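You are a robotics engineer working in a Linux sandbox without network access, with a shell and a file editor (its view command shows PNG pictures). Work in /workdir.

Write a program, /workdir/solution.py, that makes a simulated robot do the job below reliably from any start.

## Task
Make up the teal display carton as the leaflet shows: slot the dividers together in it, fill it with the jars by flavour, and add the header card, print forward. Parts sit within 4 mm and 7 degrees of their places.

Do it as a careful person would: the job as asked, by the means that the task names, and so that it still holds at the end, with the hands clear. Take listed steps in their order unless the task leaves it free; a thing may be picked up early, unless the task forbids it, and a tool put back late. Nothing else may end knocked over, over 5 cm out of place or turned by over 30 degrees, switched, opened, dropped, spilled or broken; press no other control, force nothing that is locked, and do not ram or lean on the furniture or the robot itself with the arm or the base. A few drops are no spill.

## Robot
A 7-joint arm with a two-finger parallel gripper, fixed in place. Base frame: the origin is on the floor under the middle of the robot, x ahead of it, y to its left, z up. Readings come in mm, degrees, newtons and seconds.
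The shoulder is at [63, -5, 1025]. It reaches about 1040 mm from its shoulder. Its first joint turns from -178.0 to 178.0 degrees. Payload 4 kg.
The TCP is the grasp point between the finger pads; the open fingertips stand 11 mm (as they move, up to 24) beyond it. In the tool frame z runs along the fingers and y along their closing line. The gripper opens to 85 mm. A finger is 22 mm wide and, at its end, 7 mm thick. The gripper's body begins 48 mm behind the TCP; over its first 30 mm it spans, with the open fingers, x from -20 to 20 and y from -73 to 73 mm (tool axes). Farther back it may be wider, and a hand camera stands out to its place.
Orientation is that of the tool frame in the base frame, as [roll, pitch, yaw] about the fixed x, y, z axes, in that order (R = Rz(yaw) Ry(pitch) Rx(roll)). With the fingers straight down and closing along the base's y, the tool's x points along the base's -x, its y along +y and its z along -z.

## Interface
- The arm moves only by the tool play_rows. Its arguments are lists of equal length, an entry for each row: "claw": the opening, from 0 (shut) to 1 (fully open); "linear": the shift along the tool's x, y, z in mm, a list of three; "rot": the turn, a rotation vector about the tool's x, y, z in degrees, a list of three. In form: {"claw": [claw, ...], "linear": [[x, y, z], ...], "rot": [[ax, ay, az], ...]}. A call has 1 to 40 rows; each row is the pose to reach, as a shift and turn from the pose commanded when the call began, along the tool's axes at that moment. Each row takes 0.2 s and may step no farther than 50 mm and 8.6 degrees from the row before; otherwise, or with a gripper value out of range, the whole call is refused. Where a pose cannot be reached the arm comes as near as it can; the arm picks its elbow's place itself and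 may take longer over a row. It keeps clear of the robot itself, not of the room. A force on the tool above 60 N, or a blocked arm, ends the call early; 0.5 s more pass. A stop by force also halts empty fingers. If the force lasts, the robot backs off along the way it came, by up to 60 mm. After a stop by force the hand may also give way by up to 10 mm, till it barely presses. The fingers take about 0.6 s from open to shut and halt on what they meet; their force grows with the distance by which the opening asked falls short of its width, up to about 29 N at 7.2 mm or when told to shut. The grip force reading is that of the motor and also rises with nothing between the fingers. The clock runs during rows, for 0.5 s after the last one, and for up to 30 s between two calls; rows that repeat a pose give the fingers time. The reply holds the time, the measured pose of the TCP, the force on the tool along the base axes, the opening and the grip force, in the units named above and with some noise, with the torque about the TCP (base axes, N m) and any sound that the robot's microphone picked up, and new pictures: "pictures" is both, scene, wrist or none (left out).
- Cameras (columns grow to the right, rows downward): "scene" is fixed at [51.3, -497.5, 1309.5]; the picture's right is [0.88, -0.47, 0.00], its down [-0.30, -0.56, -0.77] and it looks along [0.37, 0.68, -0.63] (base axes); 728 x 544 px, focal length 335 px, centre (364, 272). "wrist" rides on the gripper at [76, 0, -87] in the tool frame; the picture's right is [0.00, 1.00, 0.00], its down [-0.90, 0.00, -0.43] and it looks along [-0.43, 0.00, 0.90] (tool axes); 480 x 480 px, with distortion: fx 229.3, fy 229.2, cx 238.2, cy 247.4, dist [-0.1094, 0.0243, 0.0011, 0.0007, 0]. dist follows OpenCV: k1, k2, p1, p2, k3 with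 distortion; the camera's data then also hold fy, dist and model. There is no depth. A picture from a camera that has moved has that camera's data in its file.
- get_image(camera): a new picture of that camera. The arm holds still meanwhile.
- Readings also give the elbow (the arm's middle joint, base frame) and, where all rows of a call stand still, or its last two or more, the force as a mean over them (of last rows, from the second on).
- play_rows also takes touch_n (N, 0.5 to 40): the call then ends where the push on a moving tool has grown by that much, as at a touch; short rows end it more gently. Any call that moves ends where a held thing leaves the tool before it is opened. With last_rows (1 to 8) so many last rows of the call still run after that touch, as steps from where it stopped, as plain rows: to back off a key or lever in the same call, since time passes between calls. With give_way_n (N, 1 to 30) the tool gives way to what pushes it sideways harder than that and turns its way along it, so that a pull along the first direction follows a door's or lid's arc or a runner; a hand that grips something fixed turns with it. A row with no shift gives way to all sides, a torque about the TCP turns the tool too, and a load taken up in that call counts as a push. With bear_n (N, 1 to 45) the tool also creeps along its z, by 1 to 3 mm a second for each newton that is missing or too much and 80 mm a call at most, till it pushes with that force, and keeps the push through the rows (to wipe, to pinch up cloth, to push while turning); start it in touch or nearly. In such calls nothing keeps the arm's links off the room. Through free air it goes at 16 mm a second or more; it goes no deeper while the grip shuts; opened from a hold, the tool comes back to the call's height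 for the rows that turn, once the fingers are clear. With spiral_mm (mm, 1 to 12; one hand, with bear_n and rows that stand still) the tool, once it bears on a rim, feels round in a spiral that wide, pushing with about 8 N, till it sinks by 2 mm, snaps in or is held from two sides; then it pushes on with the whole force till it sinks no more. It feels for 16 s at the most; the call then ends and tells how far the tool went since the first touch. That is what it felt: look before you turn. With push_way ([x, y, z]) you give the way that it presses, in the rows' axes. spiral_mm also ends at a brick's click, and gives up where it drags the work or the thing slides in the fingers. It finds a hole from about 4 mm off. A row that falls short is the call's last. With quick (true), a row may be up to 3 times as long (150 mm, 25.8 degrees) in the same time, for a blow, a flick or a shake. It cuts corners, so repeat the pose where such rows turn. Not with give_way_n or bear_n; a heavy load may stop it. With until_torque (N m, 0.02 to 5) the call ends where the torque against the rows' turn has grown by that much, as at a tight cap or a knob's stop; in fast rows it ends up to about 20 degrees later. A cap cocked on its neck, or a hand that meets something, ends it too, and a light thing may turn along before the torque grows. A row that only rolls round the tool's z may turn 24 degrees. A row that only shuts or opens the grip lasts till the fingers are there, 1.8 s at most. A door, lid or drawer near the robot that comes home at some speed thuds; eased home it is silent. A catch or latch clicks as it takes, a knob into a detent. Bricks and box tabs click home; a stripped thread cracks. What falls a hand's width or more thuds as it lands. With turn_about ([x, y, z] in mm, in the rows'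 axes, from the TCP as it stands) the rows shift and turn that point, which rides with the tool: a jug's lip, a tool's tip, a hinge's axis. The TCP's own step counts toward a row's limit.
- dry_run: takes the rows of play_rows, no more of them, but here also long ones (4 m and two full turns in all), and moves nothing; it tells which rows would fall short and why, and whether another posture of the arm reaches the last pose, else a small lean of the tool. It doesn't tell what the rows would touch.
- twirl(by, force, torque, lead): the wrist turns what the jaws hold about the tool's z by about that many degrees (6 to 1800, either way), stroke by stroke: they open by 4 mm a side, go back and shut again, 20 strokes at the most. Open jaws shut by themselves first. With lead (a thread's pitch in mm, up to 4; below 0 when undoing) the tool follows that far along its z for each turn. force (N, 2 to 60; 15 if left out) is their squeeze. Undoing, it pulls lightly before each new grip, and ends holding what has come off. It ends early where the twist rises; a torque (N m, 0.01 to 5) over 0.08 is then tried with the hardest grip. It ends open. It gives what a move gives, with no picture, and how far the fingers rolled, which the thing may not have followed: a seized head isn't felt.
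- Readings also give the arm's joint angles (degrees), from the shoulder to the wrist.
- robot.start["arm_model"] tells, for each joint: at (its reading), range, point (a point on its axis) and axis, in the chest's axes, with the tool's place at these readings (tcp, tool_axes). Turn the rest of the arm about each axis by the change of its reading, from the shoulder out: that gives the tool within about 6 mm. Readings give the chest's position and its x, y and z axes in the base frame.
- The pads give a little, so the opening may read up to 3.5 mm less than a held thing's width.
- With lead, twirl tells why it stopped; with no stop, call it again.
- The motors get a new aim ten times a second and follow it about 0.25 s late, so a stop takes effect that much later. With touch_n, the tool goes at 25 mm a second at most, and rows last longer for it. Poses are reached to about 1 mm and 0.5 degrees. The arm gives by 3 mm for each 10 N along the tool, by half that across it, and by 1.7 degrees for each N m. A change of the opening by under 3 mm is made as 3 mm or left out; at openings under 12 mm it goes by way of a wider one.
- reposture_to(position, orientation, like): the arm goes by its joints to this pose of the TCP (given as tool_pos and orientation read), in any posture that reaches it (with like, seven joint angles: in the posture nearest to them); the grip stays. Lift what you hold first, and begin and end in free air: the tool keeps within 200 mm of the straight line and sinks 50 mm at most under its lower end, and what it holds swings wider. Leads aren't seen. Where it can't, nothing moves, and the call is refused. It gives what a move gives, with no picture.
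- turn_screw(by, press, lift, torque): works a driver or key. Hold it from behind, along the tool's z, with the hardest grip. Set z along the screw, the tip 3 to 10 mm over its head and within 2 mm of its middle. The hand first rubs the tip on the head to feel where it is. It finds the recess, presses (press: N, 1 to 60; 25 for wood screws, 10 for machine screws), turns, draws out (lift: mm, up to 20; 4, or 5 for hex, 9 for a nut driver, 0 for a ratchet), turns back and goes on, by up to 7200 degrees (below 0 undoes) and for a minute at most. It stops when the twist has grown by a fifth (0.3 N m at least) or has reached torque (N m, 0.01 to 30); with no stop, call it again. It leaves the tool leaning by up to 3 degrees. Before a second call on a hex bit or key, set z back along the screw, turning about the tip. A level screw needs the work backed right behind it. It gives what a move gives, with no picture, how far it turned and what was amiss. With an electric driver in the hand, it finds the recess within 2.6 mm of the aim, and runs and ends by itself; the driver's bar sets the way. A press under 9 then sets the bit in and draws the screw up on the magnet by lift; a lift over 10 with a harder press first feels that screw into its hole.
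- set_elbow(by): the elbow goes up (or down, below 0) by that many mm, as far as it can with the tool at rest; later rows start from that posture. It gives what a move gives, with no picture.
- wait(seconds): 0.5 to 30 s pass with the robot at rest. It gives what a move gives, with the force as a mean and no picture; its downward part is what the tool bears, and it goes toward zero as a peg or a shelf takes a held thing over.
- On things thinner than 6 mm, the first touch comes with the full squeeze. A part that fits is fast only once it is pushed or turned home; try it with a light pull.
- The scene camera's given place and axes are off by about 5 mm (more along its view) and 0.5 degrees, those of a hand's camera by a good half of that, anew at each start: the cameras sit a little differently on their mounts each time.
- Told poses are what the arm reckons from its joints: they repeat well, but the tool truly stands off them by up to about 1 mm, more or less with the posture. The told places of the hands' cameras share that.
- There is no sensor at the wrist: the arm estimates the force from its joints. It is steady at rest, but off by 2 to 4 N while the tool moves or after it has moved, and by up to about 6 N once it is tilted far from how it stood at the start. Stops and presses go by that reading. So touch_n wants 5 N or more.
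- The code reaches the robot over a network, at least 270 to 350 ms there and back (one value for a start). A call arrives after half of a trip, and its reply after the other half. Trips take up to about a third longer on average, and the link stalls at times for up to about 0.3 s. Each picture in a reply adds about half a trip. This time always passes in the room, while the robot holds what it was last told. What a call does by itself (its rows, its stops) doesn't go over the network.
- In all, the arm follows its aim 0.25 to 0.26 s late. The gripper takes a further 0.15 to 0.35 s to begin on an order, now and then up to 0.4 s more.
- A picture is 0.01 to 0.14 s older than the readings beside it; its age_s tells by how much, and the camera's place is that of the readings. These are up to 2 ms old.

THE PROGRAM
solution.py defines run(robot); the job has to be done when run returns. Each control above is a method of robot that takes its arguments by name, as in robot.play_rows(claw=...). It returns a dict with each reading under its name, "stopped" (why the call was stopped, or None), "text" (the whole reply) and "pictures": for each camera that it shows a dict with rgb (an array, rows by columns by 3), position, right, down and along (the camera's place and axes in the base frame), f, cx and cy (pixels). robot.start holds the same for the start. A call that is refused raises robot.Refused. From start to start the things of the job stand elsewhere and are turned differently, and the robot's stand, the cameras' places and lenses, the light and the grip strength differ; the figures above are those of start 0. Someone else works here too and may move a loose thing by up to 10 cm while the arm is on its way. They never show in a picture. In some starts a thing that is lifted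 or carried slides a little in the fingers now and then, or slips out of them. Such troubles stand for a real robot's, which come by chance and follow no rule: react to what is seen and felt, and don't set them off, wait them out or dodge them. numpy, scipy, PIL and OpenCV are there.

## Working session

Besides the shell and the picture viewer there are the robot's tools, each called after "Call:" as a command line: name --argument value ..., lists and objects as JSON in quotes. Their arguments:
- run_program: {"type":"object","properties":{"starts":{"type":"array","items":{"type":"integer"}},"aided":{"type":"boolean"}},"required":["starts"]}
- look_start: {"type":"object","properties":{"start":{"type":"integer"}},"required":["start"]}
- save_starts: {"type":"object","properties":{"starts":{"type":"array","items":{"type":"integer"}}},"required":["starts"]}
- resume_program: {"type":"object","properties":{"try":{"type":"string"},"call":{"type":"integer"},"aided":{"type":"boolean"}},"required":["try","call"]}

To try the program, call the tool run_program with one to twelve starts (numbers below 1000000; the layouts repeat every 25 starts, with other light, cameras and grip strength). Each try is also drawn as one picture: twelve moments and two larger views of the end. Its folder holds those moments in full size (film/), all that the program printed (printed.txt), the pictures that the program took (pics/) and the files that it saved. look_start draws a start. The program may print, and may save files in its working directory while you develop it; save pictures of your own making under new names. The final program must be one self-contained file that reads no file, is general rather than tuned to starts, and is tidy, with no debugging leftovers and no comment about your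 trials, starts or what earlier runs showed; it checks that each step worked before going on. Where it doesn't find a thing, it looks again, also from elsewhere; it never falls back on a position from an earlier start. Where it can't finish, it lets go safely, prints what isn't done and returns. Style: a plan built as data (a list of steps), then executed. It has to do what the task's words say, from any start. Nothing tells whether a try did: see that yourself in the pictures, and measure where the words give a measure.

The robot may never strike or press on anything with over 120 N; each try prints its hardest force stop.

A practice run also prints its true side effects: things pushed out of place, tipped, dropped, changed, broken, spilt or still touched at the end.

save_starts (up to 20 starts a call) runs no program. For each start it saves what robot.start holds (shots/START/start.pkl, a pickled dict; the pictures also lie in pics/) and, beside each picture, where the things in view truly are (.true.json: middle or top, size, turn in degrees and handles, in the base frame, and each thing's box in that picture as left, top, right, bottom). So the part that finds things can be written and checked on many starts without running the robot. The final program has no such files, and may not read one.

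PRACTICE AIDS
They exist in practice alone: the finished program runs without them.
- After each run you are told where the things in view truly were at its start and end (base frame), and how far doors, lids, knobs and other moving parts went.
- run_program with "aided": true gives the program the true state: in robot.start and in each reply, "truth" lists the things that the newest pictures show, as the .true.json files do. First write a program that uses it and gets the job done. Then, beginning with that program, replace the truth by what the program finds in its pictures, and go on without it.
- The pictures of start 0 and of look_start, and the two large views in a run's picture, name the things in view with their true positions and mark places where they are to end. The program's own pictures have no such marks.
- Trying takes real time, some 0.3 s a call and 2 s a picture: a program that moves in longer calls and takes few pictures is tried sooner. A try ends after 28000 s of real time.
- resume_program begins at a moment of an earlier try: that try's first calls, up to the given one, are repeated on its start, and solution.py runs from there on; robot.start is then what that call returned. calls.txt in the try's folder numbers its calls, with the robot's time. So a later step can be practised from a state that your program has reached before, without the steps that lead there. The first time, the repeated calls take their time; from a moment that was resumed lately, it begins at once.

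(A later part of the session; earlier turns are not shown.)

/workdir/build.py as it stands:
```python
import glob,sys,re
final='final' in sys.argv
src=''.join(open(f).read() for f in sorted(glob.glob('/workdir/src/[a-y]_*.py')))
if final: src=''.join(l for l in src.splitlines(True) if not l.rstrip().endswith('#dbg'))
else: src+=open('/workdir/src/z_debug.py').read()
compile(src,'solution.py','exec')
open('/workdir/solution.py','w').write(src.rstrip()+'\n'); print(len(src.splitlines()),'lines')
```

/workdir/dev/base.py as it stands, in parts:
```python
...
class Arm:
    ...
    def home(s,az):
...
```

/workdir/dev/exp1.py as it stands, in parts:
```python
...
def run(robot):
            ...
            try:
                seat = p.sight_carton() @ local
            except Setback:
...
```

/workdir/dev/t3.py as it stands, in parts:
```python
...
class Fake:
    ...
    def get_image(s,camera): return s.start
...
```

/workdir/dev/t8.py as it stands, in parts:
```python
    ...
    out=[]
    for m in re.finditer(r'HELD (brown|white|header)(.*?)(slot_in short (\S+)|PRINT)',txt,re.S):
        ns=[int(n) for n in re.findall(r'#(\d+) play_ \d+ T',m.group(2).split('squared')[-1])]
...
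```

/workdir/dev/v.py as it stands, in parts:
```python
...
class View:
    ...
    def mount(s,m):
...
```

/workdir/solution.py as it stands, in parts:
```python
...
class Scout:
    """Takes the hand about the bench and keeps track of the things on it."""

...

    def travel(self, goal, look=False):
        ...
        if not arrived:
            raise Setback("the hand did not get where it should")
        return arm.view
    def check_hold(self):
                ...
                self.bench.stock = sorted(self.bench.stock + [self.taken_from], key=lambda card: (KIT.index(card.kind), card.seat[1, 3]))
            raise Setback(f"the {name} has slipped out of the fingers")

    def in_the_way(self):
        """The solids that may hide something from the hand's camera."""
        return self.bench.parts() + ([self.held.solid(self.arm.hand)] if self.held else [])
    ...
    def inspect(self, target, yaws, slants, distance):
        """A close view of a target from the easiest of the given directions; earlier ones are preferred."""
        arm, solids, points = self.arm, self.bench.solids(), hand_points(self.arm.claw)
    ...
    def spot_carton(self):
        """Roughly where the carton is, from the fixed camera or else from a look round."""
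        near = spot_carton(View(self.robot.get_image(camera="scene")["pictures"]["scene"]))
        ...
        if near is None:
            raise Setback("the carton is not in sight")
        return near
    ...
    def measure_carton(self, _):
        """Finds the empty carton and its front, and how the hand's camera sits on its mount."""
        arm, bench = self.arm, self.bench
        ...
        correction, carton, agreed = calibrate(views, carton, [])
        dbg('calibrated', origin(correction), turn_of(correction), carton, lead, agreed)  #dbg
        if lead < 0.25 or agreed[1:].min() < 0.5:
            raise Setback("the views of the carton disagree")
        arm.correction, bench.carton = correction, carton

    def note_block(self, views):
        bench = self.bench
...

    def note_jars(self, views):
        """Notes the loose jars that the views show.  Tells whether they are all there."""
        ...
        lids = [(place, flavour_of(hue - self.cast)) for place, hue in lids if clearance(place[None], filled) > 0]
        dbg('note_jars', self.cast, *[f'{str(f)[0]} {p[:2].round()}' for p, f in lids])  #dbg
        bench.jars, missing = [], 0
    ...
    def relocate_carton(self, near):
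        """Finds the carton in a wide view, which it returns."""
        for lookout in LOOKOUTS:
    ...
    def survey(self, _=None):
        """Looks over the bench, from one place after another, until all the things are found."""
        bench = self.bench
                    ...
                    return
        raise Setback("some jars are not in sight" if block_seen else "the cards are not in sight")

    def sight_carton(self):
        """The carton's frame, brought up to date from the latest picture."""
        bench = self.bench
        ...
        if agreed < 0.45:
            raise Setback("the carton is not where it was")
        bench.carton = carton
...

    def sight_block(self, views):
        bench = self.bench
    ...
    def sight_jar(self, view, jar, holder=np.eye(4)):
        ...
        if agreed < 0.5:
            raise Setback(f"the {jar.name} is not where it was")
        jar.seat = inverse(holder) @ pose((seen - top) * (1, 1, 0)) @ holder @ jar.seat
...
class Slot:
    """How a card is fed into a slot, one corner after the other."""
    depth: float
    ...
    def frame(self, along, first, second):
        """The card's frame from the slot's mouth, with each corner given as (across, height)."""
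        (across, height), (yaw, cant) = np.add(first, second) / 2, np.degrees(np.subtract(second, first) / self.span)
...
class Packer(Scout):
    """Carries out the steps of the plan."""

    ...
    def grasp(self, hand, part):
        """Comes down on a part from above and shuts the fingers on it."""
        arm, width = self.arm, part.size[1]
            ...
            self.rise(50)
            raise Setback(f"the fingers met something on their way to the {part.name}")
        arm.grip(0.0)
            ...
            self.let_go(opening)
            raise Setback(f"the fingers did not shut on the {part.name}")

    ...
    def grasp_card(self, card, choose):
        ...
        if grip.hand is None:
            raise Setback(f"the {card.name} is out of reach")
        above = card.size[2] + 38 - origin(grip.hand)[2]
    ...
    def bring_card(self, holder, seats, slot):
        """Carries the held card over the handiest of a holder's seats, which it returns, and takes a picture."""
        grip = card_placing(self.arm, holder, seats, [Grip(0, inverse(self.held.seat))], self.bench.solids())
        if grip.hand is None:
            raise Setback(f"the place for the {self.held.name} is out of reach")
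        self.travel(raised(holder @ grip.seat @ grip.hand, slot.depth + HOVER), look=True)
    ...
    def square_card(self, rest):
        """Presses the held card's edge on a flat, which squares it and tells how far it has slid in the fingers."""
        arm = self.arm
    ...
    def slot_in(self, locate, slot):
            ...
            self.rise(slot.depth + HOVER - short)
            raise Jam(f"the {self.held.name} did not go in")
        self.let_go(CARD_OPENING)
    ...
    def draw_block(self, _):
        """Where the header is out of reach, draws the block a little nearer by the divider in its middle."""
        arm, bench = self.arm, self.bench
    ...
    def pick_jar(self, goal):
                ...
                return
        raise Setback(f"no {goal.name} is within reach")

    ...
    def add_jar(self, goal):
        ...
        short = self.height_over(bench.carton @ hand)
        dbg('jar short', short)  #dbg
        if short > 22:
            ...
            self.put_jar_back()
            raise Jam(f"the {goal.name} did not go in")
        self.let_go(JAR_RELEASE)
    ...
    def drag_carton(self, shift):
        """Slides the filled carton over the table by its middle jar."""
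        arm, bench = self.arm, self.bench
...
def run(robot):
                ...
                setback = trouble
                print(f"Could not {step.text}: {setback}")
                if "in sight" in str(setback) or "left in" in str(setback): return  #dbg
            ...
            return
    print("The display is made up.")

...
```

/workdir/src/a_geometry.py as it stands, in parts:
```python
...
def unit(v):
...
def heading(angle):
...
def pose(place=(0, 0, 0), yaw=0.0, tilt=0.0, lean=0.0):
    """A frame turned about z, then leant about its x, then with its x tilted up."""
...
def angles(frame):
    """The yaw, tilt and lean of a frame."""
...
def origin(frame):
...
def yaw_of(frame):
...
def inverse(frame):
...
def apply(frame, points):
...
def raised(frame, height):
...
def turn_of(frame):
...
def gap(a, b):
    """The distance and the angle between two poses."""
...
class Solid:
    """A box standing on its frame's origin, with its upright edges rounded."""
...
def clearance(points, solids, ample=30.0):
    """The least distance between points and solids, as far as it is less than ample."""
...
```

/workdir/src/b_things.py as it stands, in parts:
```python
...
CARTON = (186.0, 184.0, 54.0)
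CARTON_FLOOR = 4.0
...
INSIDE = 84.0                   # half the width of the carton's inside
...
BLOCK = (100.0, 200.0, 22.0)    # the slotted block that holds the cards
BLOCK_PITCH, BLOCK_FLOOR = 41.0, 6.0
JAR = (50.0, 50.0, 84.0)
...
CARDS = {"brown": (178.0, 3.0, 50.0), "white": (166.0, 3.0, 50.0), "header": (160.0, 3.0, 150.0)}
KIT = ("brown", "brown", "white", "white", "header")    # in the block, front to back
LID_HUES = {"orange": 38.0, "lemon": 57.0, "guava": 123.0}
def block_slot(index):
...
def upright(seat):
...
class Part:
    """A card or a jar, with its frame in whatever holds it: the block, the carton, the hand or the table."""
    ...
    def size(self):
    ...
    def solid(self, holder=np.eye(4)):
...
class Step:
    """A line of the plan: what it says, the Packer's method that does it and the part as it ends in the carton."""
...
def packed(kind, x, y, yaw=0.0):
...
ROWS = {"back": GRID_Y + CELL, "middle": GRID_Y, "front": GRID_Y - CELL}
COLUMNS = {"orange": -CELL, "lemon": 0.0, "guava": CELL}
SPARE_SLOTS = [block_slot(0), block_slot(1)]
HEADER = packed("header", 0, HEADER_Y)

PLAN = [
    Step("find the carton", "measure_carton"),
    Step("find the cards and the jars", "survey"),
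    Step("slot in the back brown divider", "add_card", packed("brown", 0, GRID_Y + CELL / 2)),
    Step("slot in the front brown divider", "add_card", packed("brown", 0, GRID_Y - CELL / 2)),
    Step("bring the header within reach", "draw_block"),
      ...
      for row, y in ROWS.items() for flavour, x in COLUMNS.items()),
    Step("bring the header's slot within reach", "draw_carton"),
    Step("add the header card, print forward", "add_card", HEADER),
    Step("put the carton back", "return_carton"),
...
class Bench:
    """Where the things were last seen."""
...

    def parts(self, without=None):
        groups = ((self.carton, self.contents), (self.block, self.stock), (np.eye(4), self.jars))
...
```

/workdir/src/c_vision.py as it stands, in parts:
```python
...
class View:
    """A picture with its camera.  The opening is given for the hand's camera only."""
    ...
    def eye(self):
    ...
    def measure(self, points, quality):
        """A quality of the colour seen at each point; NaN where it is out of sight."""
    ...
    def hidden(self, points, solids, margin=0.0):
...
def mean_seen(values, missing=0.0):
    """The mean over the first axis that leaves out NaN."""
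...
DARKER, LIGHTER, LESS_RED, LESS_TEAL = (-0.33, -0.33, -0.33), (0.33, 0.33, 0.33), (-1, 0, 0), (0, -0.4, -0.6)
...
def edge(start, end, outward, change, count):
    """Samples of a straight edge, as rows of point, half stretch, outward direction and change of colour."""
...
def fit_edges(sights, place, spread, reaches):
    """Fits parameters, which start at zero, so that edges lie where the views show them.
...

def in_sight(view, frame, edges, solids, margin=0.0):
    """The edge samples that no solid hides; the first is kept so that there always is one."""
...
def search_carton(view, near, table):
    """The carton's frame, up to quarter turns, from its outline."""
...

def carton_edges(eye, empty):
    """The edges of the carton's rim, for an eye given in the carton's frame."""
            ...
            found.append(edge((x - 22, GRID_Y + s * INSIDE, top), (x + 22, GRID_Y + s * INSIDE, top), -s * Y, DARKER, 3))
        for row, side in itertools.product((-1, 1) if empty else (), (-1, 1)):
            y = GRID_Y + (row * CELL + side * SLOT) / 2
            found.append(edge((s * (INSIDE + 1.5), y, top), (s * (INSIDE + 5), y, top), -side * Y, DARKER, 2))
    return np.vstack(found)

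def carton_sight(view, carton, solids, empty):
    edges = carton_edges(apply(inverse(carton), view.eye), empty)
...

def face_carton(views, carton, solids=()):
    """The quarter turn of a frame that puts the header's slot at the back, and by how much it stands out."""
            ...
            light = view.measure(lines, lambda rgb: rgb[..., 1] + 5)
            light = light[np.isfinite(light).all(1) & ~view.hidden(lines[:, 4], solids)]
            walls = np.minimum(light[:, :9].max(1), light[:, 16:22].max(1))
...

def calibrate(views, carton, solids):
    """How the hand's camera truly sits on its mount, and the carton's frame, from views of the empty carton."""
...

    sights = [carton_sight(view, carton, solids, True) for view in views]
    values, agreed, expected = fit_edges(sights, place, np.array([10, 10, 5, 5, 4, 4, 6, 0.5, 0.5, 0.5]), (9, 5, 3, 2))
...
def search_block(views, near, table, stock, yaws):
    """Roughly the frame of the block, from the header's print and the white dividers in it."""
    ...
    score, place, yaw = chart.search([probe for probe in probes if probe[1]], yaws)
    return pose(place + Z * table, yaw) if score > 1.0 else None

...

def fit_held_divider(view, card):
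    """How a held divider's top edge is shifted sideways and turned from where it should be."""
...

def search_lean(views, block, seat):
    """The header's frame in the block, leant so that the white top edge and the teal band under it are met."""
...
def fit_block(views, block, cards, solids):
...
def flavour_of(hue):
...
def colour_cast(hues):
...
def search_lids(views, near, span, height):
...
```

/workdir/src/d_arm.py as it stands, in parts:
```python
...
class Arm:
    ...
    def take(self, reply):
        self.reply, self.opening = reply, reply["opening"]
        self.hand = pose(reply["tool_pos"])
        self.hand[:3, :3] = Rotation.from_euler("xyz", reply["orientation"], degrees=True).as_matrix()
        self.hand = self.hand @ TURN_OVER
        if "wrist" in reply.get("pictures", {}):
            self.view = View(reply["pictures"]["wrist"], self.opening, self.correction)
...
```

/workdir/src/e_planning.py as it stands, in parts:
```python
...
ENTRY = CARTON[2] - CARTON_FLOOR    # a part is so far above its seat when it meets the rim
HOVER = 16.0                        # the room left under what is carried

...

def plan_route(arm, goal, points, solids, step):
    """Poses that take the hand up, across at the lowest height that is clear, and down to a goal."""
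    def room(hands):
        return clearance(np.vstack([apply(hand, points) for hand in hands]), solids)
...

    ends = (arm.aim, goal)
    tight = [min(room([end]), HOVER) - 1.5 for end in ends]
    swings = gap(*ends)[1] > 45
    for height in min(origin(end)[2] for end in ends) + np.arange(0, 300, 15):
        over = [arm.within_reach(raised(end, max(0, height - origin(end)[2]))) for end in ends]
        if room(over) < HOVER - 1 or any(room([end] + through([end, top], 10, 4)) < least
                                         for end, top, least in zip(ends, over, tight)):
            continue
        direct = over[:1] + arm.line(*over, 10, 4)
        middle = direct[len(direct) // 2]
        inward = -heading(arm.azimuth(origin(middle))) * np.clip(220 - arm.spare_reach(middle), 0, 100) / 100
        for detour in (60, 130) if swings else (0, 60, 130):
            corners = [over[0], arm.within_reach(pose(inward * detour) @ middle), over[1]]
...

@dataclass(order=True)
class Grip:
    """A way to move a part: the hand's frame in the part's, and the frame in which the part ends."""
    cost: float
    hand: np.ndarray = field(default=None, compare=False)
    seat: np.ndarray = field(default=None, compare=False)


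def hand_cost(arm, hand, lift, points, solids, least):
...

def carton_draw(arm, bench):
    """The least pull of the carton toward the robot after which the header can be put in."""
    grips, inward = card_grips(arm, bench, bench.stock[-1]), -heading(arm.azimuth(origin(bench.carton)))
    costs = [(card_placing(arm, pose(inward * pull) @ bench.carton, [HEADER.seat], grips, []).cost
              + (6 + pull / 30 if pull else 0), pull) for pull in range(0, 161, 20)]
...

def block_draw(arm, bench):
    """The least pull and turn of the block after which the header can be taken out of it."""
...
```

```bash
cd /workdir && cp -r src src_v1 && python3 - <<'E'
def sub(f,a,b):
    s=open(f).read(); assert s.count(a)==1,(f,a,s.count(a)); open(f,'w').write(s.replace(a,b))
def cut(f,a,b,new):
    s=open(f).read(); i=s.index(a); j=s.index(b,i); open(f,'w').write(s[:i]+new+s[j:])
V='src/c_vision.py'
sub(V,'def carton_edges(eye, empty):','def carton_edges(eye):')
sub(V,'itertools.product((-1, 1) if empty else (), (-1, 1)):','itertools.product((-1, 1), repeat=2):')
sub(V,'(s * (INSIDE + 5), y, top), -side * Y, DARKER, 2))','(s * (INSIDE + 5), y, top), -side * Y, LESS_TEAL, 2))')
cut(V,'def carton_sight(','def face_carton(','''def carton_sight(view, carton, solids=()):
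    return view, in_sight(view, carton, carton_edges(apply(inverse(carton), view.eye)), solids, 3.0)


def fit_carton(view, carton, solids, reaches=(8, 4, 2), rise=0.01):
    """The share of the carton's edges that agree with a view, and its frame refined in that view."""
    def place(v):
        return [carton @ pose(v[:3], v[3])]

    spread = np.array([reaches[0], reaches[0], rise, reaches[0] / 2])
    values, agreed, expected = fit_edges([carton_sight(view, carton, solids)], place, spread, reaches)
    dbg('fit_carton', values, agreed, expected)  #dbg
    return Fit(agreed[0] / max(expected[0], 16), place(values)[0])


''')
sub(V,'''def in_sight(view''','''@dataclass(order=True)
class Fit:
    """A frame found in pictures, and the share of the thing's edges that agree with it."""
    share: float
    frame: np.ndarray = field(default=None, compare=False)


def in_sight(view''')
sub(V,'def face_carton(views, carton, solids=()):','def face_carton(views, carton):')
sub(V,'light = light[np.isfinite(light).all(1) & ~view.hidden(lines[:, 4], solids)]','light = light[np.isfinite(light).all(1)]')
sub(V,'def calibrate(views, carton, solids):','def calibrate(views, carton):')
sub(V,'carton_sight(view, carton, solids, True) for','carton_sight(view, carton) for')
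sub(V,'return pose(place + Z * table, yaw) if score > 1.0 else None','return pose(place + Z * table, yaw) if score > 0.7 else None')
cut(V,'def fit_held_divider(','def search_lean(','''def fit_card(view, card, solids=()):
    """How well a view shows the top edge of an upright card, and how that edge is shifted sideways and turned."""
    length, thick, top = card.size
    change = DARKER if card.size == CARDS["header"] else LESS_RED
    edges = np.vstack([edge((10 - length / 2, s * thick / 2, top), (length / 2 - 10, s * thick / 2, top),
                            s * Y, change, 50) for s in (-1, 1)])
    (shift, turn), agreed, expected = fit_edges([(view, in_sight(view, card.frame, edges, solids))],
                                                lambda v: [card.frame @ pose(Y * v[0], v[1])], np.array([2.0, 0.5]), (4, 2))
    dbg('fit_card', shift, turn, agreed, expected)  #dbg
    return Fit(agreed[0] / max(expected[0], 16), pose(Y * shift, turn))


def print_shown(view, header):
    """Whether a view shows the yellow print on the front of the header."""
    points = apply(header, [(x, -1.5, z) for x in range(-70, 71, 10) for z in (92, 98, 104)])
    return mean_seen(view.measure(points, yellow)) > 0.3


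''')
B='src/b_things.py'
sub(B,'''SPARE_SLOTS = [block_slot(0), block_slot(1)]
''','''SPARE_SLOTS = [block_slot(0), block_slot(1)]
''')
sub(B,'''    Step("bring the header's slot within reach", "draw_carton"),
''','''    Step("check the jars", "check_display"),
    Step("bring the header's slot within reach", "draw_carton"),
''')
sub(B,'''    def parts(self, without=None):''','''    def card(self, kind):
        """The foremost card of a kind in the block."""
        return min((card for card in self.stock if card.kind == kind), key=lambda card: origin(card.seat)[1])

    def empty_slots(self):
        return [slot for slot in map(block_slot, range(len(KIT)))
                if all(gap(slot, card.seat)[0] > BLOCK_PITCH / 2 for card in self.stock)]

    def parts(self, without=None):''')
P='src/e_planning.py'
sub(P,'HOVER = 16.0 ','HOVER = 22.0 ')
cut(P,'    ends = (arm.aim, goal)\n','        direct = over[:1]','''    ends = (arm.aim, goal)
    (distance, turn), tight = gap(*ends), min(room([goal]), HOVER) - 1.5
    lowest = min(origin(end)[2] for end in ends)
    if np.linalg.norm((origin(goal) - origin(arm.aim))[:2]) > 30 or turn > 20:
        lowest = max(lowest, floor + HOVER - min((points @ end[2, :3]).min() for end in ends))
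    for height in lowest + np.arange(0, 300, 15):
        over = [arm.within_reach(raised(end, max(0, height - origin(end)[2]))) for end in ends]
        if room(over) < HOVER - 1 or room([goal] + through([goal, over[1]], 10, 4)) < tight:
            continue
'''.replace('(distance, turn), tight = gap(*ends),','turn, tight = gap(*ends)[1],'))
sub(P,'(60, 130) if swings else','(60, 130) if turn > 45 else')
sub(P,'''def plan_route(arm, goal, points, solids, step):
    """Poses that take the hand up, across at the lowest height that is clear, and down to a goal."""
''','''def plan_route(arm, goal, points, bench, step):
    """Poses that take the hand up, across and down to a goal, clear of a jar wherever one may have been put."""
    solids, floor = bench.solids(), bench.table + JAR[2]

''')
s=open(P).read().replace('bench.stock[-1]','bench.card("header")').replace('[HEADER.seat], grips, []','[HEADER.seat], grips, []'); open(P,'w').write(s)
A='src/d_arm.py'
sub(A,'''        self.reply, self.opening = reply, reply["opening"]
''','''        self.reply, self.opening, self.push = reply, reply["opening"], reply["wrist_force"][2]
''')
E
cat > src/f_looking.py <<'E'
# ------------------------------------------------------------------ looking

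# Wide views, as: turn from the carton's azimuth, distance short of the carton, tilt of the hand.
LOOKOUTS = ((0, 170, 35), (30, 170, 35), (-3, 290, 4), (-22, 170, 35), (-30, 300, 6),
            (25, 260, 8), (42, 110, 35), (18, 60, 40), (-14, 60, 35))
# Close views of the carton, as: turn of the hand from its azimuth, slant of the line of sight.
CARTON_VIEWS = ((70, 18), (70, -12), (0, -8), (-70, -12), (-70, 18))


class Scout:
    """Takes the hand about the bench and keeps track of the things on it."""

    def __init__(self, robot):
        self.robot, self.arm, self.bench = robot, Arm(robot), Bench()
        self.held = None    # the part in the fingers, with its frame in the hand's
        self.cast = 0.0     # how far the light shifts the hues of the lids

    def travel(self, goal, look=False):
        arm = self.arm
        points = hand_points(max(arm.opening, arm.claw))
        if self.held:
            points = np.vstack([points, outline(self.held)])
        else:
            arm.raise_elbow()
        arrived = arm.play(plan_route(arm, goal, points, self.bench, 30 if self.held else 42), look)
        self.check_hold()
        if not arrived:
            raise Setback("the hand did not get where it should")
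        return arm.view

    def check_hold(self):
        arm = self.arm
        if self.held and (arm.opening < max(self.held.size[1] - 10, 1.0) or "left the tool" in str(arm.reply["stopped"])):
            name, self.held = self.held.name, None
            raise Setback(f"the {name} has slipped out of the fingers")

    def in_the_way(self, without=None):
        """The solids that may hide something from the hand's camera."""
        tall = [solid for solid in self.bench.parts(without) if solid.size[2] > CARTON[2]]
        return tall + ([self.held.solid(self.arm.hand)] if self.held else [])

    def lookout(self, near, turn, short, tilt):
        arm = self.arm
        azimuth, distance = arm.azimuth(near) + turn, np.linalg.norm((near - arm.shoulder)[:2])
        place = arm.shoulder * (1, 1, 0) + heading(azimuth) * max(distance - short, 320) + Z * (self.bench.table + 350)
        return self.travel(arm.within_reach(pose(place, azimuth, tilt)), look=True)

    def inspect(self, target, yaws, slants, distance):
        """A close view of a target from the easiest of the given directions; earlier ones are preferred."""
        arm, solids, points = self.arm, self.bench.solids(), hand_points(self.arm.claw)
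        hands = [arm.within_reach(arm.viewpoint(target, yaw, slant, distance + more))
                 for more in (0, 40, 90) for slant in slants for yaw in yaws]
        costs = [arm.strain(hand) + crowding(clearance(apply(hand, points), solids), 8) + 4 * k / len(hands)
                 for k, hand in enumerate(hands)]
        return self.travel(hands[int(np.argmin(costs))], look=True)

    def spot_carton(self):
        """Roughly where the carton is, from the fixed camera or else from a look round."""
        near = spot_carton(View(self.robot.get_image(camera="scene")["pictures"]["scene"]))
        for azimuth in (0, -50, -100, 50, 100, 150):
            if near is None:
                self.arm.face(azimuth)
                near = spot_carton(self.lookout(self.arm.shoulder + heading(azimuth) * 600, 0, 170, 35))
        if near is None:
            raise Setback("the carton is not in sight")
        return near

    def note_carton(self, view, near):
        """Finds the carton in a view, turned as nearly as it can be as before.  Tells whether it did."""
        bench = self.bench
        found = search_carton(view, near * (1, 1, 0), bench.table)
        if found is not None and bench.carton is not None:
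            found = found @ pose(yaw=90 * round((yaw_of(bench.carton) - yaw_of(found)) / 90))
        fit = max((fit_carton(view, guess, [part.solid(guess) for part in bench.contents if part.size[2] > CARTON[2]],
                              rise=5.0 if bench.carton is None else 0.01)
                   for guess in (bench.carton, found) if guess is not None), default=Fit(0))
        dbg('note_carton', fit.frame, fit.share)  #dbg
        if fit.share > 0.5:
            bench.carton = fit.frame
        return fit.share > 0.5

    def relocate_carton(self, near):
        """Finds the carton in a wide view, which it returns."""
        for lookout in LOOKOUTS:
            if self.note_carton(self.lookout(near, *lookout), near):
                return self.arm.view
        raise Setback("the carton is not in sight")

    def measure_carton(self):
        """Finds the empty carton and its front, and how the hand's camera sits on its mount."""
        arm, bench = self.arm, self.bench
        near = self.spot_carton() if bench.carton is None else origin(bench.carton)
        arm.face(arm.azimuth(near))
        arm.claw = 0.0
        views = [self.relocate_carton(near)]
        rim = apply(bench.carton, Z * CARTON[2])
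        for turn, slant in CARTON_VIEWS:
            hand = arm.viewpoint(rim, arm.azimuth(rim) + turn, slant, 255)
            views.append(self.travel(arm.within_reach(hand), look=True))
        carton, lead = face_carton(views[1:], calibrate(views, bench.carton)[1])
        correction, carton, agreed = calibrate(views, carton)
        dbg('calibrated', origin(correction), turn_of(correction), carton, lead, agreed)  #dbg
        if lead < 0.2 or agreed[1:].min() < 0.5:
            raise Setback("the views of the carton disagree")
        arm.correction, bench.carton = correction, carton

    def note_block(self, views):
        """Finds the block where it was, or else anywhere near the carton.  Tells whether it did."""
        bench, fits = self.bench, [Fit(0)]
        yaws = np.arange(0, 360, 3) if bench.block is None else yaw_of(bench.block) + np.arange(-60, 61, 3)
        for guess in (bench.block, search_block(views, origin(bench.carton), bench.table, bench.stock, yaws)):
            if guess is not None:
                nearest_first = sorted(views, key=lambda view: np.linalg.norm(view.eye - origin(guess)))
                block, _, agreed = fit_block(nearest_first, guess, bench.stock, [])
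                fits.append(Fit(agreed.mean(), block))
        dbg('note_block', max(fits).frame, *[fit.share for fit in fits])  #dbg
        if max(fits).share > 0.4:
            bench.block = max(fits).frame
        return max(fits).share > 0.4

    def note_jars(self, views):
        """Notes the jars that the views show and that are still to be packed.  Tells whether they are all there."""
        bench = self.bench
        filled = [part.solid(bench.carton) for part in bench.contents if part.kind in COLUMNS]
        lids = [(place, hue) for score, place, hue, saturation
                in search_lids(views, origin(bench.carton), 600, bench.table + JAR[2])
                if score > 0.43 and saturation > 0.12 and flavour_of(hue)]
        self.cast = colour_cast([hue for _, hue in lids]) if lids else self.cast
        lids = [(place, flavour_of(hue - self.cast)) for place, hue in lids if clearance(place[None], filled) > 0]
        dbg('note_jars', self.cast, *[f'{str(f)[0]} {p[:2].round()}' for p, f in lids])  #dbg
        bench.jars, missing = [], 0
        for flavour in COLUMNS:
            due = len(ROWS) - sum(part.kind == flavour for part in bench.contents)
            feet = [place - Z * JAR[2] for place, seen in lids if seen == flavour][:due]
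            bench.jars += [Part(flavour, pose(foot + Z * CARTON_FLOOR * (Solid(bench.carton, CARTON).distance(foot + Z) < 0)))
                           for foot in feet]
            missing += due - len(feet)
        return not missing

    def survey(self):
        """Looks over the bench, from one place after another, until all the things are found."""
        bench = self.bench
        self.arm.claw = 0.0
        views, block_seen = [self.relocate_carton(origin(bench.carton))], not bench.stock
        for lookout in LOOKOUTS[1:]:
            views.append(self.lookout(origin(bench.carton), *lookout))
            if len(views) >= 3:
                block_seen = block_seen or self.note_block(views)
                if self.note_jars(views) and block_seen:
                    return
        raise Setback("some jars are not in sight" if block_seen else "the cards are not in sight")

    def sight_carton(self):
        """The carton's frame, brought up to date from the latest picture."""
        bench = self.bench
        stayed, moved = (fit_carton(self.arm.view, bench.carton, self.in_the_way(), reaches) for reaches in ((2.5, 2), (8, 4, 2)))
        fit = moved if moved.share > stayed.share + 0.08 else stayed
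        dbg('sight_carton', fit.frame, 'moved', inverse(bench.carton) @ fit.frame, fit.share)  #dbg
        if fit.share < 0.5:
            raise Setback("the carton is not where it was")
        bench.carton = fit.frame
        return fit.frame

    def sight_block(self, views, card):
        """Brings the block and its cards up to date from close views of one of them."""
        bench = self.bench
        block, seats, agreed = fit_block(views, bench.block, bench.stock, replace(bench, block=None).solids())
        dbg('sight_block', block, 'moved', inverse(bench.block) @ block, agreed, np.array([s[0, 3] for s in seats]), np.array([angles(s)[2] for s in seats]))  #dbg
        if min(agreed.mean(), agreed[bench.stock.index(card)]) < 0.45:
            raise Setback(f"the {card.name} is not where it was")
        bench.block = block
        for part, seat in zip(bench.stock, seats):
            part.seat = seat

    def lid_shift(self, view, jar, holder):
        """How far a close view shows a standing jar's lid from where it should be; None if it is not there."""
        top = apply(holder @ jar.seat, Z * JAR[2])
        lids = [place for _, place, hue, saturation in search_lids([view], top, 60, top[2])
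                if np.linalg.norm(place - top) < 10 and (saturation < 0.4 or abs(hue - self.cast - LID_HUES[jar.kind]) < 14)]
        seen, agreed = fit_lid(view, lids[0]) if lids else (top, 0.0)
        dbg('lid_shift', jar.kind, seen - top, agreed)  #dbg
        return (seen - top) * (1, 1, 0) if agreed > 0.5 else None

    def shown_packed(self, part):
        """Whether the latest picture shows a part in its place in the carton."""
        view, carton = self.arm.view, self.bench.carton
        if part.kind in COLUMNS:
            shift = self.lid_shift(view, part, carton)
            return shift is not None and np.linalg.norm(shift) < 5
        if part.kind == "header":
            return print_shown(view, carton @ part.seat)
        return fit_card(view, part.solid(carton), self.in_the_way()).share > 0.4

    def not_packed(self, parts):
        """Those of the parts that no view from above, of up to three, shows in their places in the carton."""
        arm, bench = self.arm, self.bench
        arm.claw = 0.0
        middle = apply(bench.carton, Z * CARTON[2])
        for turns, slants in (((0, 45, -45), (0, -8)), ((80, 55), (-4, 6)), ((-80, -55), (6, -4))):
            if parts and self.note_carton(self.inspect(middle, arm.azimuth(middle) + np.array(turns), slants, 280), middle):
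                parts = [part for part in parts if not self.shown_packed(part)]
        return parts

    def check_display(self):
        """Checks the jars and the header; the dividers, checked as they went in, are hidden between the jars."""
        amiss = self.not_packed([part for part in self.bench.contents if part.size[2] > CARTON[2]])
        if amiss:
            raise Setback("not seen in its place: " + ", ".join(part.name for part in amiss))


E
cat > src/g_packing.py <<'E'
# ------------------------------------------------------------------ packing

@dataclass
class Slot:
    """How a card is fed into a slot, one corner after the other."""
    depth: float
    span: float     # between the two corners
    sway: float     # each corner sways sideways so far as it sinks, until it catches
    lead: float     # the first corner keeps so far from its end of the slot,
    push: float     # and is then pushed so far against that end, to make room for the second
    snag: float     # a corner that is pushed up with this force has stayed on the rim
    flat: tuple     # a place beside the slot that bears the whole card

    def frame(self, along, first, second):
        """The card's frame from the slot's mouth, with each corner given as (across, height)."""
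        (across, height), (yaw, cant) = np.add(first, second) / 2, np.degrees(np.subtract(second, first) / self.span)
        return pose((along, across, height), yaw, cant)

    def sinking(self):
        count = 65 if self.sway else 5
        return list(zip(self.sway * np.sin(np.arange(count) * np.pi / 4), np.linspace(2.5, -3.5, count)))

    def first_corner(self):
        return ([self.frame(self.lead, (y, z), (y, z + 11)) for y, z in self.sinking()]
                + [self.frame(along, (0, -6), (0, 5)) for along in np.linspace(self.lead, -self.push, 7)])

    def second_corner(self, along):
        return ([self.frame(along, (0, -6), corner) for corner in self.sinking()]
                + [self.frame(along + 0.2 * self.push, (0, z), (0, z)) for z in (-6, -7.5, -9)])


SLOTS = {"brown": Slot(ENTRY, 174, 2.4, 1, 3, 3.3, (0, -4.5, 0)),
         "white": Slot(ENTRY, 164, 0.0, 4, 3, 3.3, (9, 8, 0)),
         "header": Slot(ENTRY, 160, 3.2, 6, 4, 5.0, (0, -4.0, 0)),
         "block": Slot(BLOCK[2] - BLOCK_FLOOR, BLOCK[0], 3.2, 0, 0, 6.0, (0, 6, 0))}
ATTEMPTS = 7


class Packer(Scout):
    """Carries out the steps of the plan."""

    def __init__(self, robot):
        super().__init__(robot)
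        self.taken = None           # the part that was picked up and is not yet set down, as it stood before
        self.jams = 0               # how often it has failed to go in
        self.block_drawn = False
        self.carton_home = None     # where the carton stood before it was drawn nearer

    # Gripping and letting go.

    def rise(self, height, look=False):
        self.arm.move(self.arm.within_reach(raised(self.arm.aim, height)), step=10, look=look)
        self.check_hold()

    def height_over(self, hand):
        return origin(self.arm.hand)[2] - origin(hand)[2]

    def grasp(self, hand, part):
        """Comes down on a part from above and shuts the fingers on it."""
        arm, width, opening = self.arm, part.size[1], self.arm.claw
        if not arm.lower(hand):
            self.rise(50)
            raise Setback(f"the fingers met something on their way to the {part.name}")
        arm.grip(0.0)
        dbg('grasp', part.name, arm.opening)  #dbg
        if not max(width - 5, 1.0) < arm.opening < width + 2.5:
            self.let_go(opening)
            raise Setback(f"the fingers did not shut on the {part.name}")

    def let_go(self, opening, look=False):
        self.arm.grip(opening)
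        self.held = None
        self.rise(50, look)

    def leave_packed(self, goal, opening):
        """Lets go of a part in the carton and makes sure that it is in its place."""
        self.let_go(opening, look=True)
        self.bench.contents.append(goal)
        if not self.shown_packed(goal) and self.not_packed([goal]):
            self.bench.contents.remove(goal)
            raise Setback(f"the {goal.name} is not in its place")
        self.taken = None

    def put_back(self):
        """Sets the held part down as it stood before."""
        arm, bench = self.arm, self.bench
        if self.held.kind in CARDS:
            self.stow_card(SPARE_SLOTS if self.held.kind == "header" else [upright(self.taken.seat)])
            return
        hand = self.taken.seat @ inverse(self.held.seat)
        self.travel(raised(hand, JAR[2] + HOVER))
        arm.lower(raised(hand, -2), force=6)
        self.let_go(JAR_RELEASE)
        bench.jars.append(self.taken)
        self.taken = None

    # Cards.

    def card_view(self, card):
        self.arm.claw = CARD_OPENING
        top = apply(self.bench.block @ card.seat, Z * (card.size[2] - 15))
        return self.inspect(top, yaw_of(self.bench.block) + np.array([90, 120, 60]), (22, 14), 230)

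    def grasp_card(self, card, holder, seats, solids):
        """Measures a card in the block and grips it in a way that also suits one of the seats of a holder."""
        arm, bench = self.arm, self.bench
        side = self.card_view(card)
        self.sight_block([side], card)
        grip = card_placing(arm, holder, seats, card_grips(arm, bench, card), solids)
        if grip.hand is None:
            raise Setback(f"the {card.name} is out of reach")
        above = card.size[2] + 38 - origin(grip.hand)[2]
        self.sight_block([side, self.travel(raised(bench.block @ card.seat @ grip.hand, above), look=True)], card)
        self.grasp(bench.block @ card.seat @ grip.hand, card)
        return grip

    def pick_card(self, kind, holder, seats):
        """Draws a card out of the block."""
        arm, bench, card = self.arm, self.bench, self.bench.card(kind)
        grip = self.grasp_card(card, holder, seats, bench.solids(card))
        hand = inverse(bench.block @ card.seat) @ arm.hand
        self.held = Part(kind, inverse(pose(origin(hand) * (1, 0, 1), angles(grip.hand)[0], angles(hand)[1])))
        self.taken, self.jams = card, 0
        bench.stock.remove(card)
        straight = bench.block @ upright(card.seat) @ grip.hand
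        arm.play(arm.line(arm.aim, straight, 4) + arm.line(straight, raised(straight, 2 * SLOTS["block"].depth), 8))
        self.check_hold()

    def bring_card(self, holder, seats, slot):
        """Carries the held card over the handiest of a holder's seats, which it returns, and takes a picture."""
        grip = card_placing(self.arm, holder, seats, [Grip(0, inverse(self.held.seat))], self.bench.solids())
        if grip.hand is None:
            raise Setback(f"the place for the {self.held.name} is out of reach")
        self.travel(raised(holder @ grip.seat @ grip.hand, slot.depth + HOVER), look=True)
        dbg('HELD', self.held.kind, self.arm.hand @ self.held.seat @ pose(Z * self.held.size[2] / 2))  #dbg
        return grip.seat

    def square_card(self, flat):
        """Presses the held card's edge on a flat, which squares it and tells how far it has slid in the fingers."""
        hand = flat @ inverse(self.held.seat)
        self.arm.lower(raised(hand, -10), step=2, force=11)
        self.check_hold()
        slid = self.height_over(hand)
        dbg('squared', slid)  #dbg
        self.rise(10 - min(slid, 0), look=True)
        if slid < -6:
            self.jams += ATTEMPTS
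            raise Jam(f"the {self.held.name} sits askew in the fingers")
        self.held.seat = self.held.seat @ pose(-Z * slid)
        if self.held.kind != "header":
            fit = fit_card(self.arm.view, self.held.solid(self.arm.hand))
            self.held.seat = self.held.seat @ (fit.frame if fit.share > 0.7 else pose())

    def feed(self, seat, slot, frames, unloaded, look=False):
        """Takes the held card through frames at a slot's mouth.  Tells whether it went freely."""
        arm = self.arm
        path = [raised(seat, slot.depth) @ frame @ inverse(self.held.seat) for frame in frames]
        went = arm.play(arm.line(arm.aim, path[0], 3, 1) + path, look, touch_n=11)
        self.check_hold()
        dbg('fed', arm.push - unloaded)  #dbg
        return went and arm.push - unloaded < slot.snag + 0.5 * self.jams

    def slot_in(self, locate, slot):
        """Feeds the held card into a slot and pushes it home.  locate gives the seat from the latest picture."""
        arm, unloaded = self.arm, self.arm.push
        slot = replace(slot, sway=max(slot.sway, 2.0 * bool(self.jams)) * (-1) ** self.jams)
        self.square_card(raised(locate(), slot.depth) @ pose(slot.flat))
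        seat = locate()
        if self.feed(seat, slot, slot.first_corner(), unloaded, look=True):
            seat = locate()
            along = origin(inverse(seat) @ arm.aim @ self.held.seat)[0] + 0.2 * slot.push
            if self.feed(seat, slot, slot.second_corner(along), unloaded):
                arm.feel(raised(seat @ inverse(self.held.seat), -3.5), force=10)
                self.check_hold()
        short = self.height_over(seat @ inverse(self.held.seat))
        dbg('slot_in short', short)  #dbg
        if not -1.6 < short < 3:
            self.jams += 1
            self.rise(slot.depth + HOVER - short)
            raise Jam(f"the {self.held.name} did not go in")

    def add_card(self, goal):
        bench, slot = self.bench, SLOTS[goal.kind]
        if self.held and self.jams >= 3:
            self.put_back()
        if not self.held:
            self.pick_card(goal.kind, bench.carton, seats_of(goal))
        seat = self.bring_card(bench.carton, seats_of(goal), slot)
        self.slot_in(lambda: self.sight_carton() @ seat, slot)
        self.leave_packed(goal, CARD_OPENING)

    def stow_card(self, slots):
        """Stands the held card in one of the block's slots."""
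        bench, kind = self.bench, self.held.kind
        seat = self.bring_card(bench.block, slots, SLOTS["block"])
        self.slot_in(lambda: bench.block @ seat, SLOTS["block"])
        self.let_go(CARD_OPENING)
        bench.stock.append(Part(kind, seat))
        self.taken = None

    def set_header_aside(self):
        """Moves the header to the front of the block: next to it the hand has no room over the last divider."""
        if not self.held:
            if origin(self.bench.card("header").seat)[1] < -BLOCK_PITCH / 2:
                return
            self.pick_card("header", self.bench.block, SPARE_SLOTS)
        self.stow_card(SPARE_SLOTS)

    def draw_block(self):
        """Where the header is out of reach, draws the block a little nearer by the divider in its middle."""
        arm, bench = self.arm, self.bench
        pull, turn = (0, 0) if self.block_drawn else block_draw(arm, bench)
        dbg('block_draw', pull, turn)  #dbg
        if not pull:
            return
        card, path = bench.card("white"), block_path(bench.block, pull, turn)
        grip = self.grasp_card(card, path[-1], [card.seat], [])
        self.block_drawn = True
        arm.play([block @ card.seat @ grip.hand for block in path], touch_n=12)
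        block = arm.hand @ inverse(card.seat @ grip.hand)
        bench.block = pose((*origin(block)[:2], bench.table), yaw_of(block))
        self.let_go(CARD_OPENING)

    def find_card(self, goal):
        """Looks for a card that has left the fingers: in the block, then in its place in the carton."""
        bench, lost = self.bench, self.taken
        view = self.card_view(lost)
        cards = [Part(lost.kind, slot) for slot in bench.empty_slots()]
        shares = [fit_block([view], bench.block, bench.stock + [card], [])[2][-1] for card in cards]
        dbg('find_card', np.array(shares))  #dbg
        if max(shares) > 0.6:
            bench.stock.append(cards[int(np.argmax(shares))])
        elif goal and not self.not_packed([goal]):
            bench.contents.append(goal)
        else:
            raise Setback(f"the {lost.name} has fallen where it cannot be picked up")

    # Jars.

    def grasp_jar(self, jar, hand, opening, holder=np.eye(4)):
        """Measures a standing jar from close by and grips it.  Returns its frame."""
        self.arm.claw = JAR_OPENING
        shift = self.lid_shift(self.travel(raised(holder @ jar.seat @ hand @ pose(-15 * X), 55), look=True), jar, holder)
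        if shift is None:
            raise Setback(f"the {jar.name} is not where it was")
        if opening != JAR_OPENING:
            self.arm.grip(opening)
        self.grasp(pose(shift) @ holder @ jar.seat @ hand, jar)
        return pose(shift) @ holder @ jar.seat

    def pick_jar(self, goal):
        arm, bench = self.arm, self.bench
        for opening in (JAR_OPENING, JAR_RELEASE):
            grips = {jar: jar_grip(arm, bench, jar, goal, opening) for jar in bench.jars if jar.kind == goal.kind}
            jar = min(grips, key=grips.get, default=None)
            if jar and np.isfinite(grips[jar].cost):
                jar.seat = self.grasp_jar(jar, grips[jar].hand, opening)
                self.held, self.taken = Part(jar.kind, inverse(grips[jar].hand)), jar
                bench.jars.remove(jar)
                return
        raise Setback(f"no {goal.name} is within reach")

    def add_jar(self, goal):
        arm, bench = self.arm, self.bench
        if not self.held:
            self.pick_jar(goal)
        hold = inverse(self.held.seat)
        hand = goal.seat @ pose(yaw=jar_placing(arm, bench, goal, hold)[1]) @ hold
        self.travel(raised(bench.carton @ hand, JAR[2] + HOVER), look=True)
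        dbg('HELD', self.held.kind, self.arm.hand @ self.held.seat @ pose(Z * self.held.size[2] / 2))  #dbg
        arm.lower(raised(self.sight_carton() @ hand, -1.5))
        self.check_hold()
        short = self.height_over(bench.carton @ hand)
        dbg('jar short', short)  #dbg
        if short > HOVER:
            self.rise(JAR[2] + HOVER - short)
            self.put_back()
            raise Jam(f"the {goal.name} did not go in")
        self.leave_packed(goal, JAR_RELEASE)

    # The carton.

    def drag_carton(self, shift):
        """Slides the filled carton over the table by its middle jar."""
        arm, bench = self.arm, self.bench
        jar = min((part for part in bench.contents if part.kind in COLUMNS), key=lambda p: np.linalg.norm(origin(p.seat)))
        hold = jar_hold(6)
        yaw = best_heading(arm, bench.carton @ jar.seat, hold, np.arange(0, 360, 7.5), JAR_RELEASE, bench.solids(jar), -1)[1]
        self.grasp_jar(jar, pose(yaw=yaw) @ hold, JAR_RELEASE, bench.carton)
        start = arm.hand
        arm.feel(pose(shift + 2 * unit(shift) + Z) @ arm.aim, force=20)
        moved = (origin(arm.hand) - origin(start)) * (1, 1, 0)
        arm.move(pose(-2 * unit(shift) - Z) @ arm.aim)
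        bench.carton = pose(moved - 2 * unit(shift)) @ bench.carton
        self.let_go(JAR_RELEASE)
        self.check_display()

    def draw_carton(self):
        shift = carton_draw(self.arm, self.bench)
        dbg('carton_draw', shift)  #dbg
        if shift.any():
            if self.carton_home is None:
                self.carton_home = origin(self.bench.carton)
            self.drag_carton(shift)

    def return_carton(self):
        if self.carton_home is not None and np.linalg.norm(self.carton_home - origin(self.bench.carton)) > 15:
            self.drag_carton(self.carton_home - origin(self.bench.carton))

    # Steps.

    def take_stock(self, goal):
        """Finds out afresh where things are."""
        if self.held:
            self.relocate_carton(origin(self.bench.carton))
            return
        self.survey()
        if self.taken and self.taken.kind in CARDS:
            self.find_card(goal)
        self.taken = None

    def do(self, step):
        """Tries a step until it has worked.  Tells whether it has."""
        dbg('=====', step.text)  #dbg
        unsure = False
        for _ in range(ATTEMPTS):
            try:
                if unsure and self.bench.block is not None:
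                    self.take_stock(step.part)
                if step.part not in self.bench.contents:
                    getattr(self, step.action)(*[step.part] if step.part else [])
                return True
            except (Setback, self.robot.Refused) as setback:
                print(f"Could not {step.text}: {setback}")
                if "in sight" in str(setback) or "fallen" in str(setback): return False  #dbg
                unsure = not isinstance(setback, Jam)
        return False

    def stand_down(self):
        """Sets down whatever is still held and takes the hand clear."""
        try:
            if self.held:
                self.put_back()
        except (Setback, self.robot.Refused):
            self.arm.lower(raised(self.arm.aim, self.bench.table + 30 - origin(self.arm.aim)[2]), force=6)
            self.let_go(JAR_RELEASE)
        self.rise(max(self.bench.table + 320 - origin(self.arm.aim)[2], 0))


def run(robot):
    robot = Recorder(robot)  #dbg
    packer = Packer(robot)
    undone = list(itertools.dropwhile(packer.do, PLAN))
    packer.stand_down()
    print("Not done: " + "; ".join(step.text for step in undone) if undone else "The display is made up.")

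E
python3 build.py; cat dev/t3.py | head -60
```

```text
1619 lines
from lib import *
class Fake:
    def __init__(s,n): s.start=pickle.load(open(f'../shots/{n}/start.pkl','rb'))
    def get_image(s,camera): return s.start
def show(g): 
    return 'NONE' if g.hand is None else f'[{g.cost:.1f} u{g.hand[0,3]:.0f} y{angles(g.hand)[0]:.0f} t{angles(g.hand)[1]:.0f} s{g.seat[1,3]:.0f}]'
for s in (map(int,sys.argv[1:]) if sys.argv[1:] else range(25)):
    arm=Arm(Fake(s)); C,B,J=truth(s); t=time.time()
    b=Bench(C,B,jars=[Part(n,pose(p-Z*84)) for n,p in J]); o=[]
    def route(a,goal,held):
        arm.aim=a
        try: r=plan_route(arm,goal,np.vstack([hand_points(3),outline(held)]),b.solids(),30); return ''
        except Setback: return '!ROUTE'
    for st in PLAN:
        if st.action=='add_card':
            c=[c for c in b.stock if c.kind==st.part.kind][0]; g=card_placing(arm,b.carton,seats_of(st.part),card_grips(arm,b,c),b.solids(c)); b.stock.remove(c)
            if g.cost>6 or c.kind=='header': o.append(c.kind[0]+show(g))
            if g.hand is not None: o.append(route(raised(b.block@c.seat@g.hand,30),raised(b.carton@g.seat@g.hand,ENTRY+HOVER),Part(c.kind,inverse(g.hand))))
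            b.contents.append(st.part)
        if st.action=='set_header_aside':
            c=b.stock[-1]; g=card_placing(arm,b.block,SPARE_SLOTS,card_grips(arm,b,c),b.solids(c)); o.append('aside'+show(g)); b.stock.remove(c)
            if g.hand is not None: o.append(route(raised(b.block@c.seat@g.hand,30),raised(b.block@g.seat@g.hand,16+HOVER),Part(c.kind,inverse(g.hand)))); c.seat=g.seat
            b.stock.append(c)
        if st.action=='draw_block':
            d=block_draw(arm,b); o.append(str(d)); b.block=block_path(b.block,*d)[-1]
        if st.action=='draw_carton':
            d=carton_draw(arm,b); o.append(f'pull{np.linalg.norm(d):.0f}'); b.carton=pose(d)@b.carton
        if st.action=='add_jar':
            g,j=min(((jar_grip(arm,b,j,st.part,70),j) for j in b.jars if j.kind==st.part.kind),key=lambda x:x[0].cost)
            b.jars.remove(j); b.contents.append(st.part)
            if g.cost>7: o.append(f'j{g.cost:.0f}/{angles(g.hand)[1]:.0f}')
    print(s,' '.join(x for x in o if x),f'{time.time()-t:.0f}s',flush=True)
```

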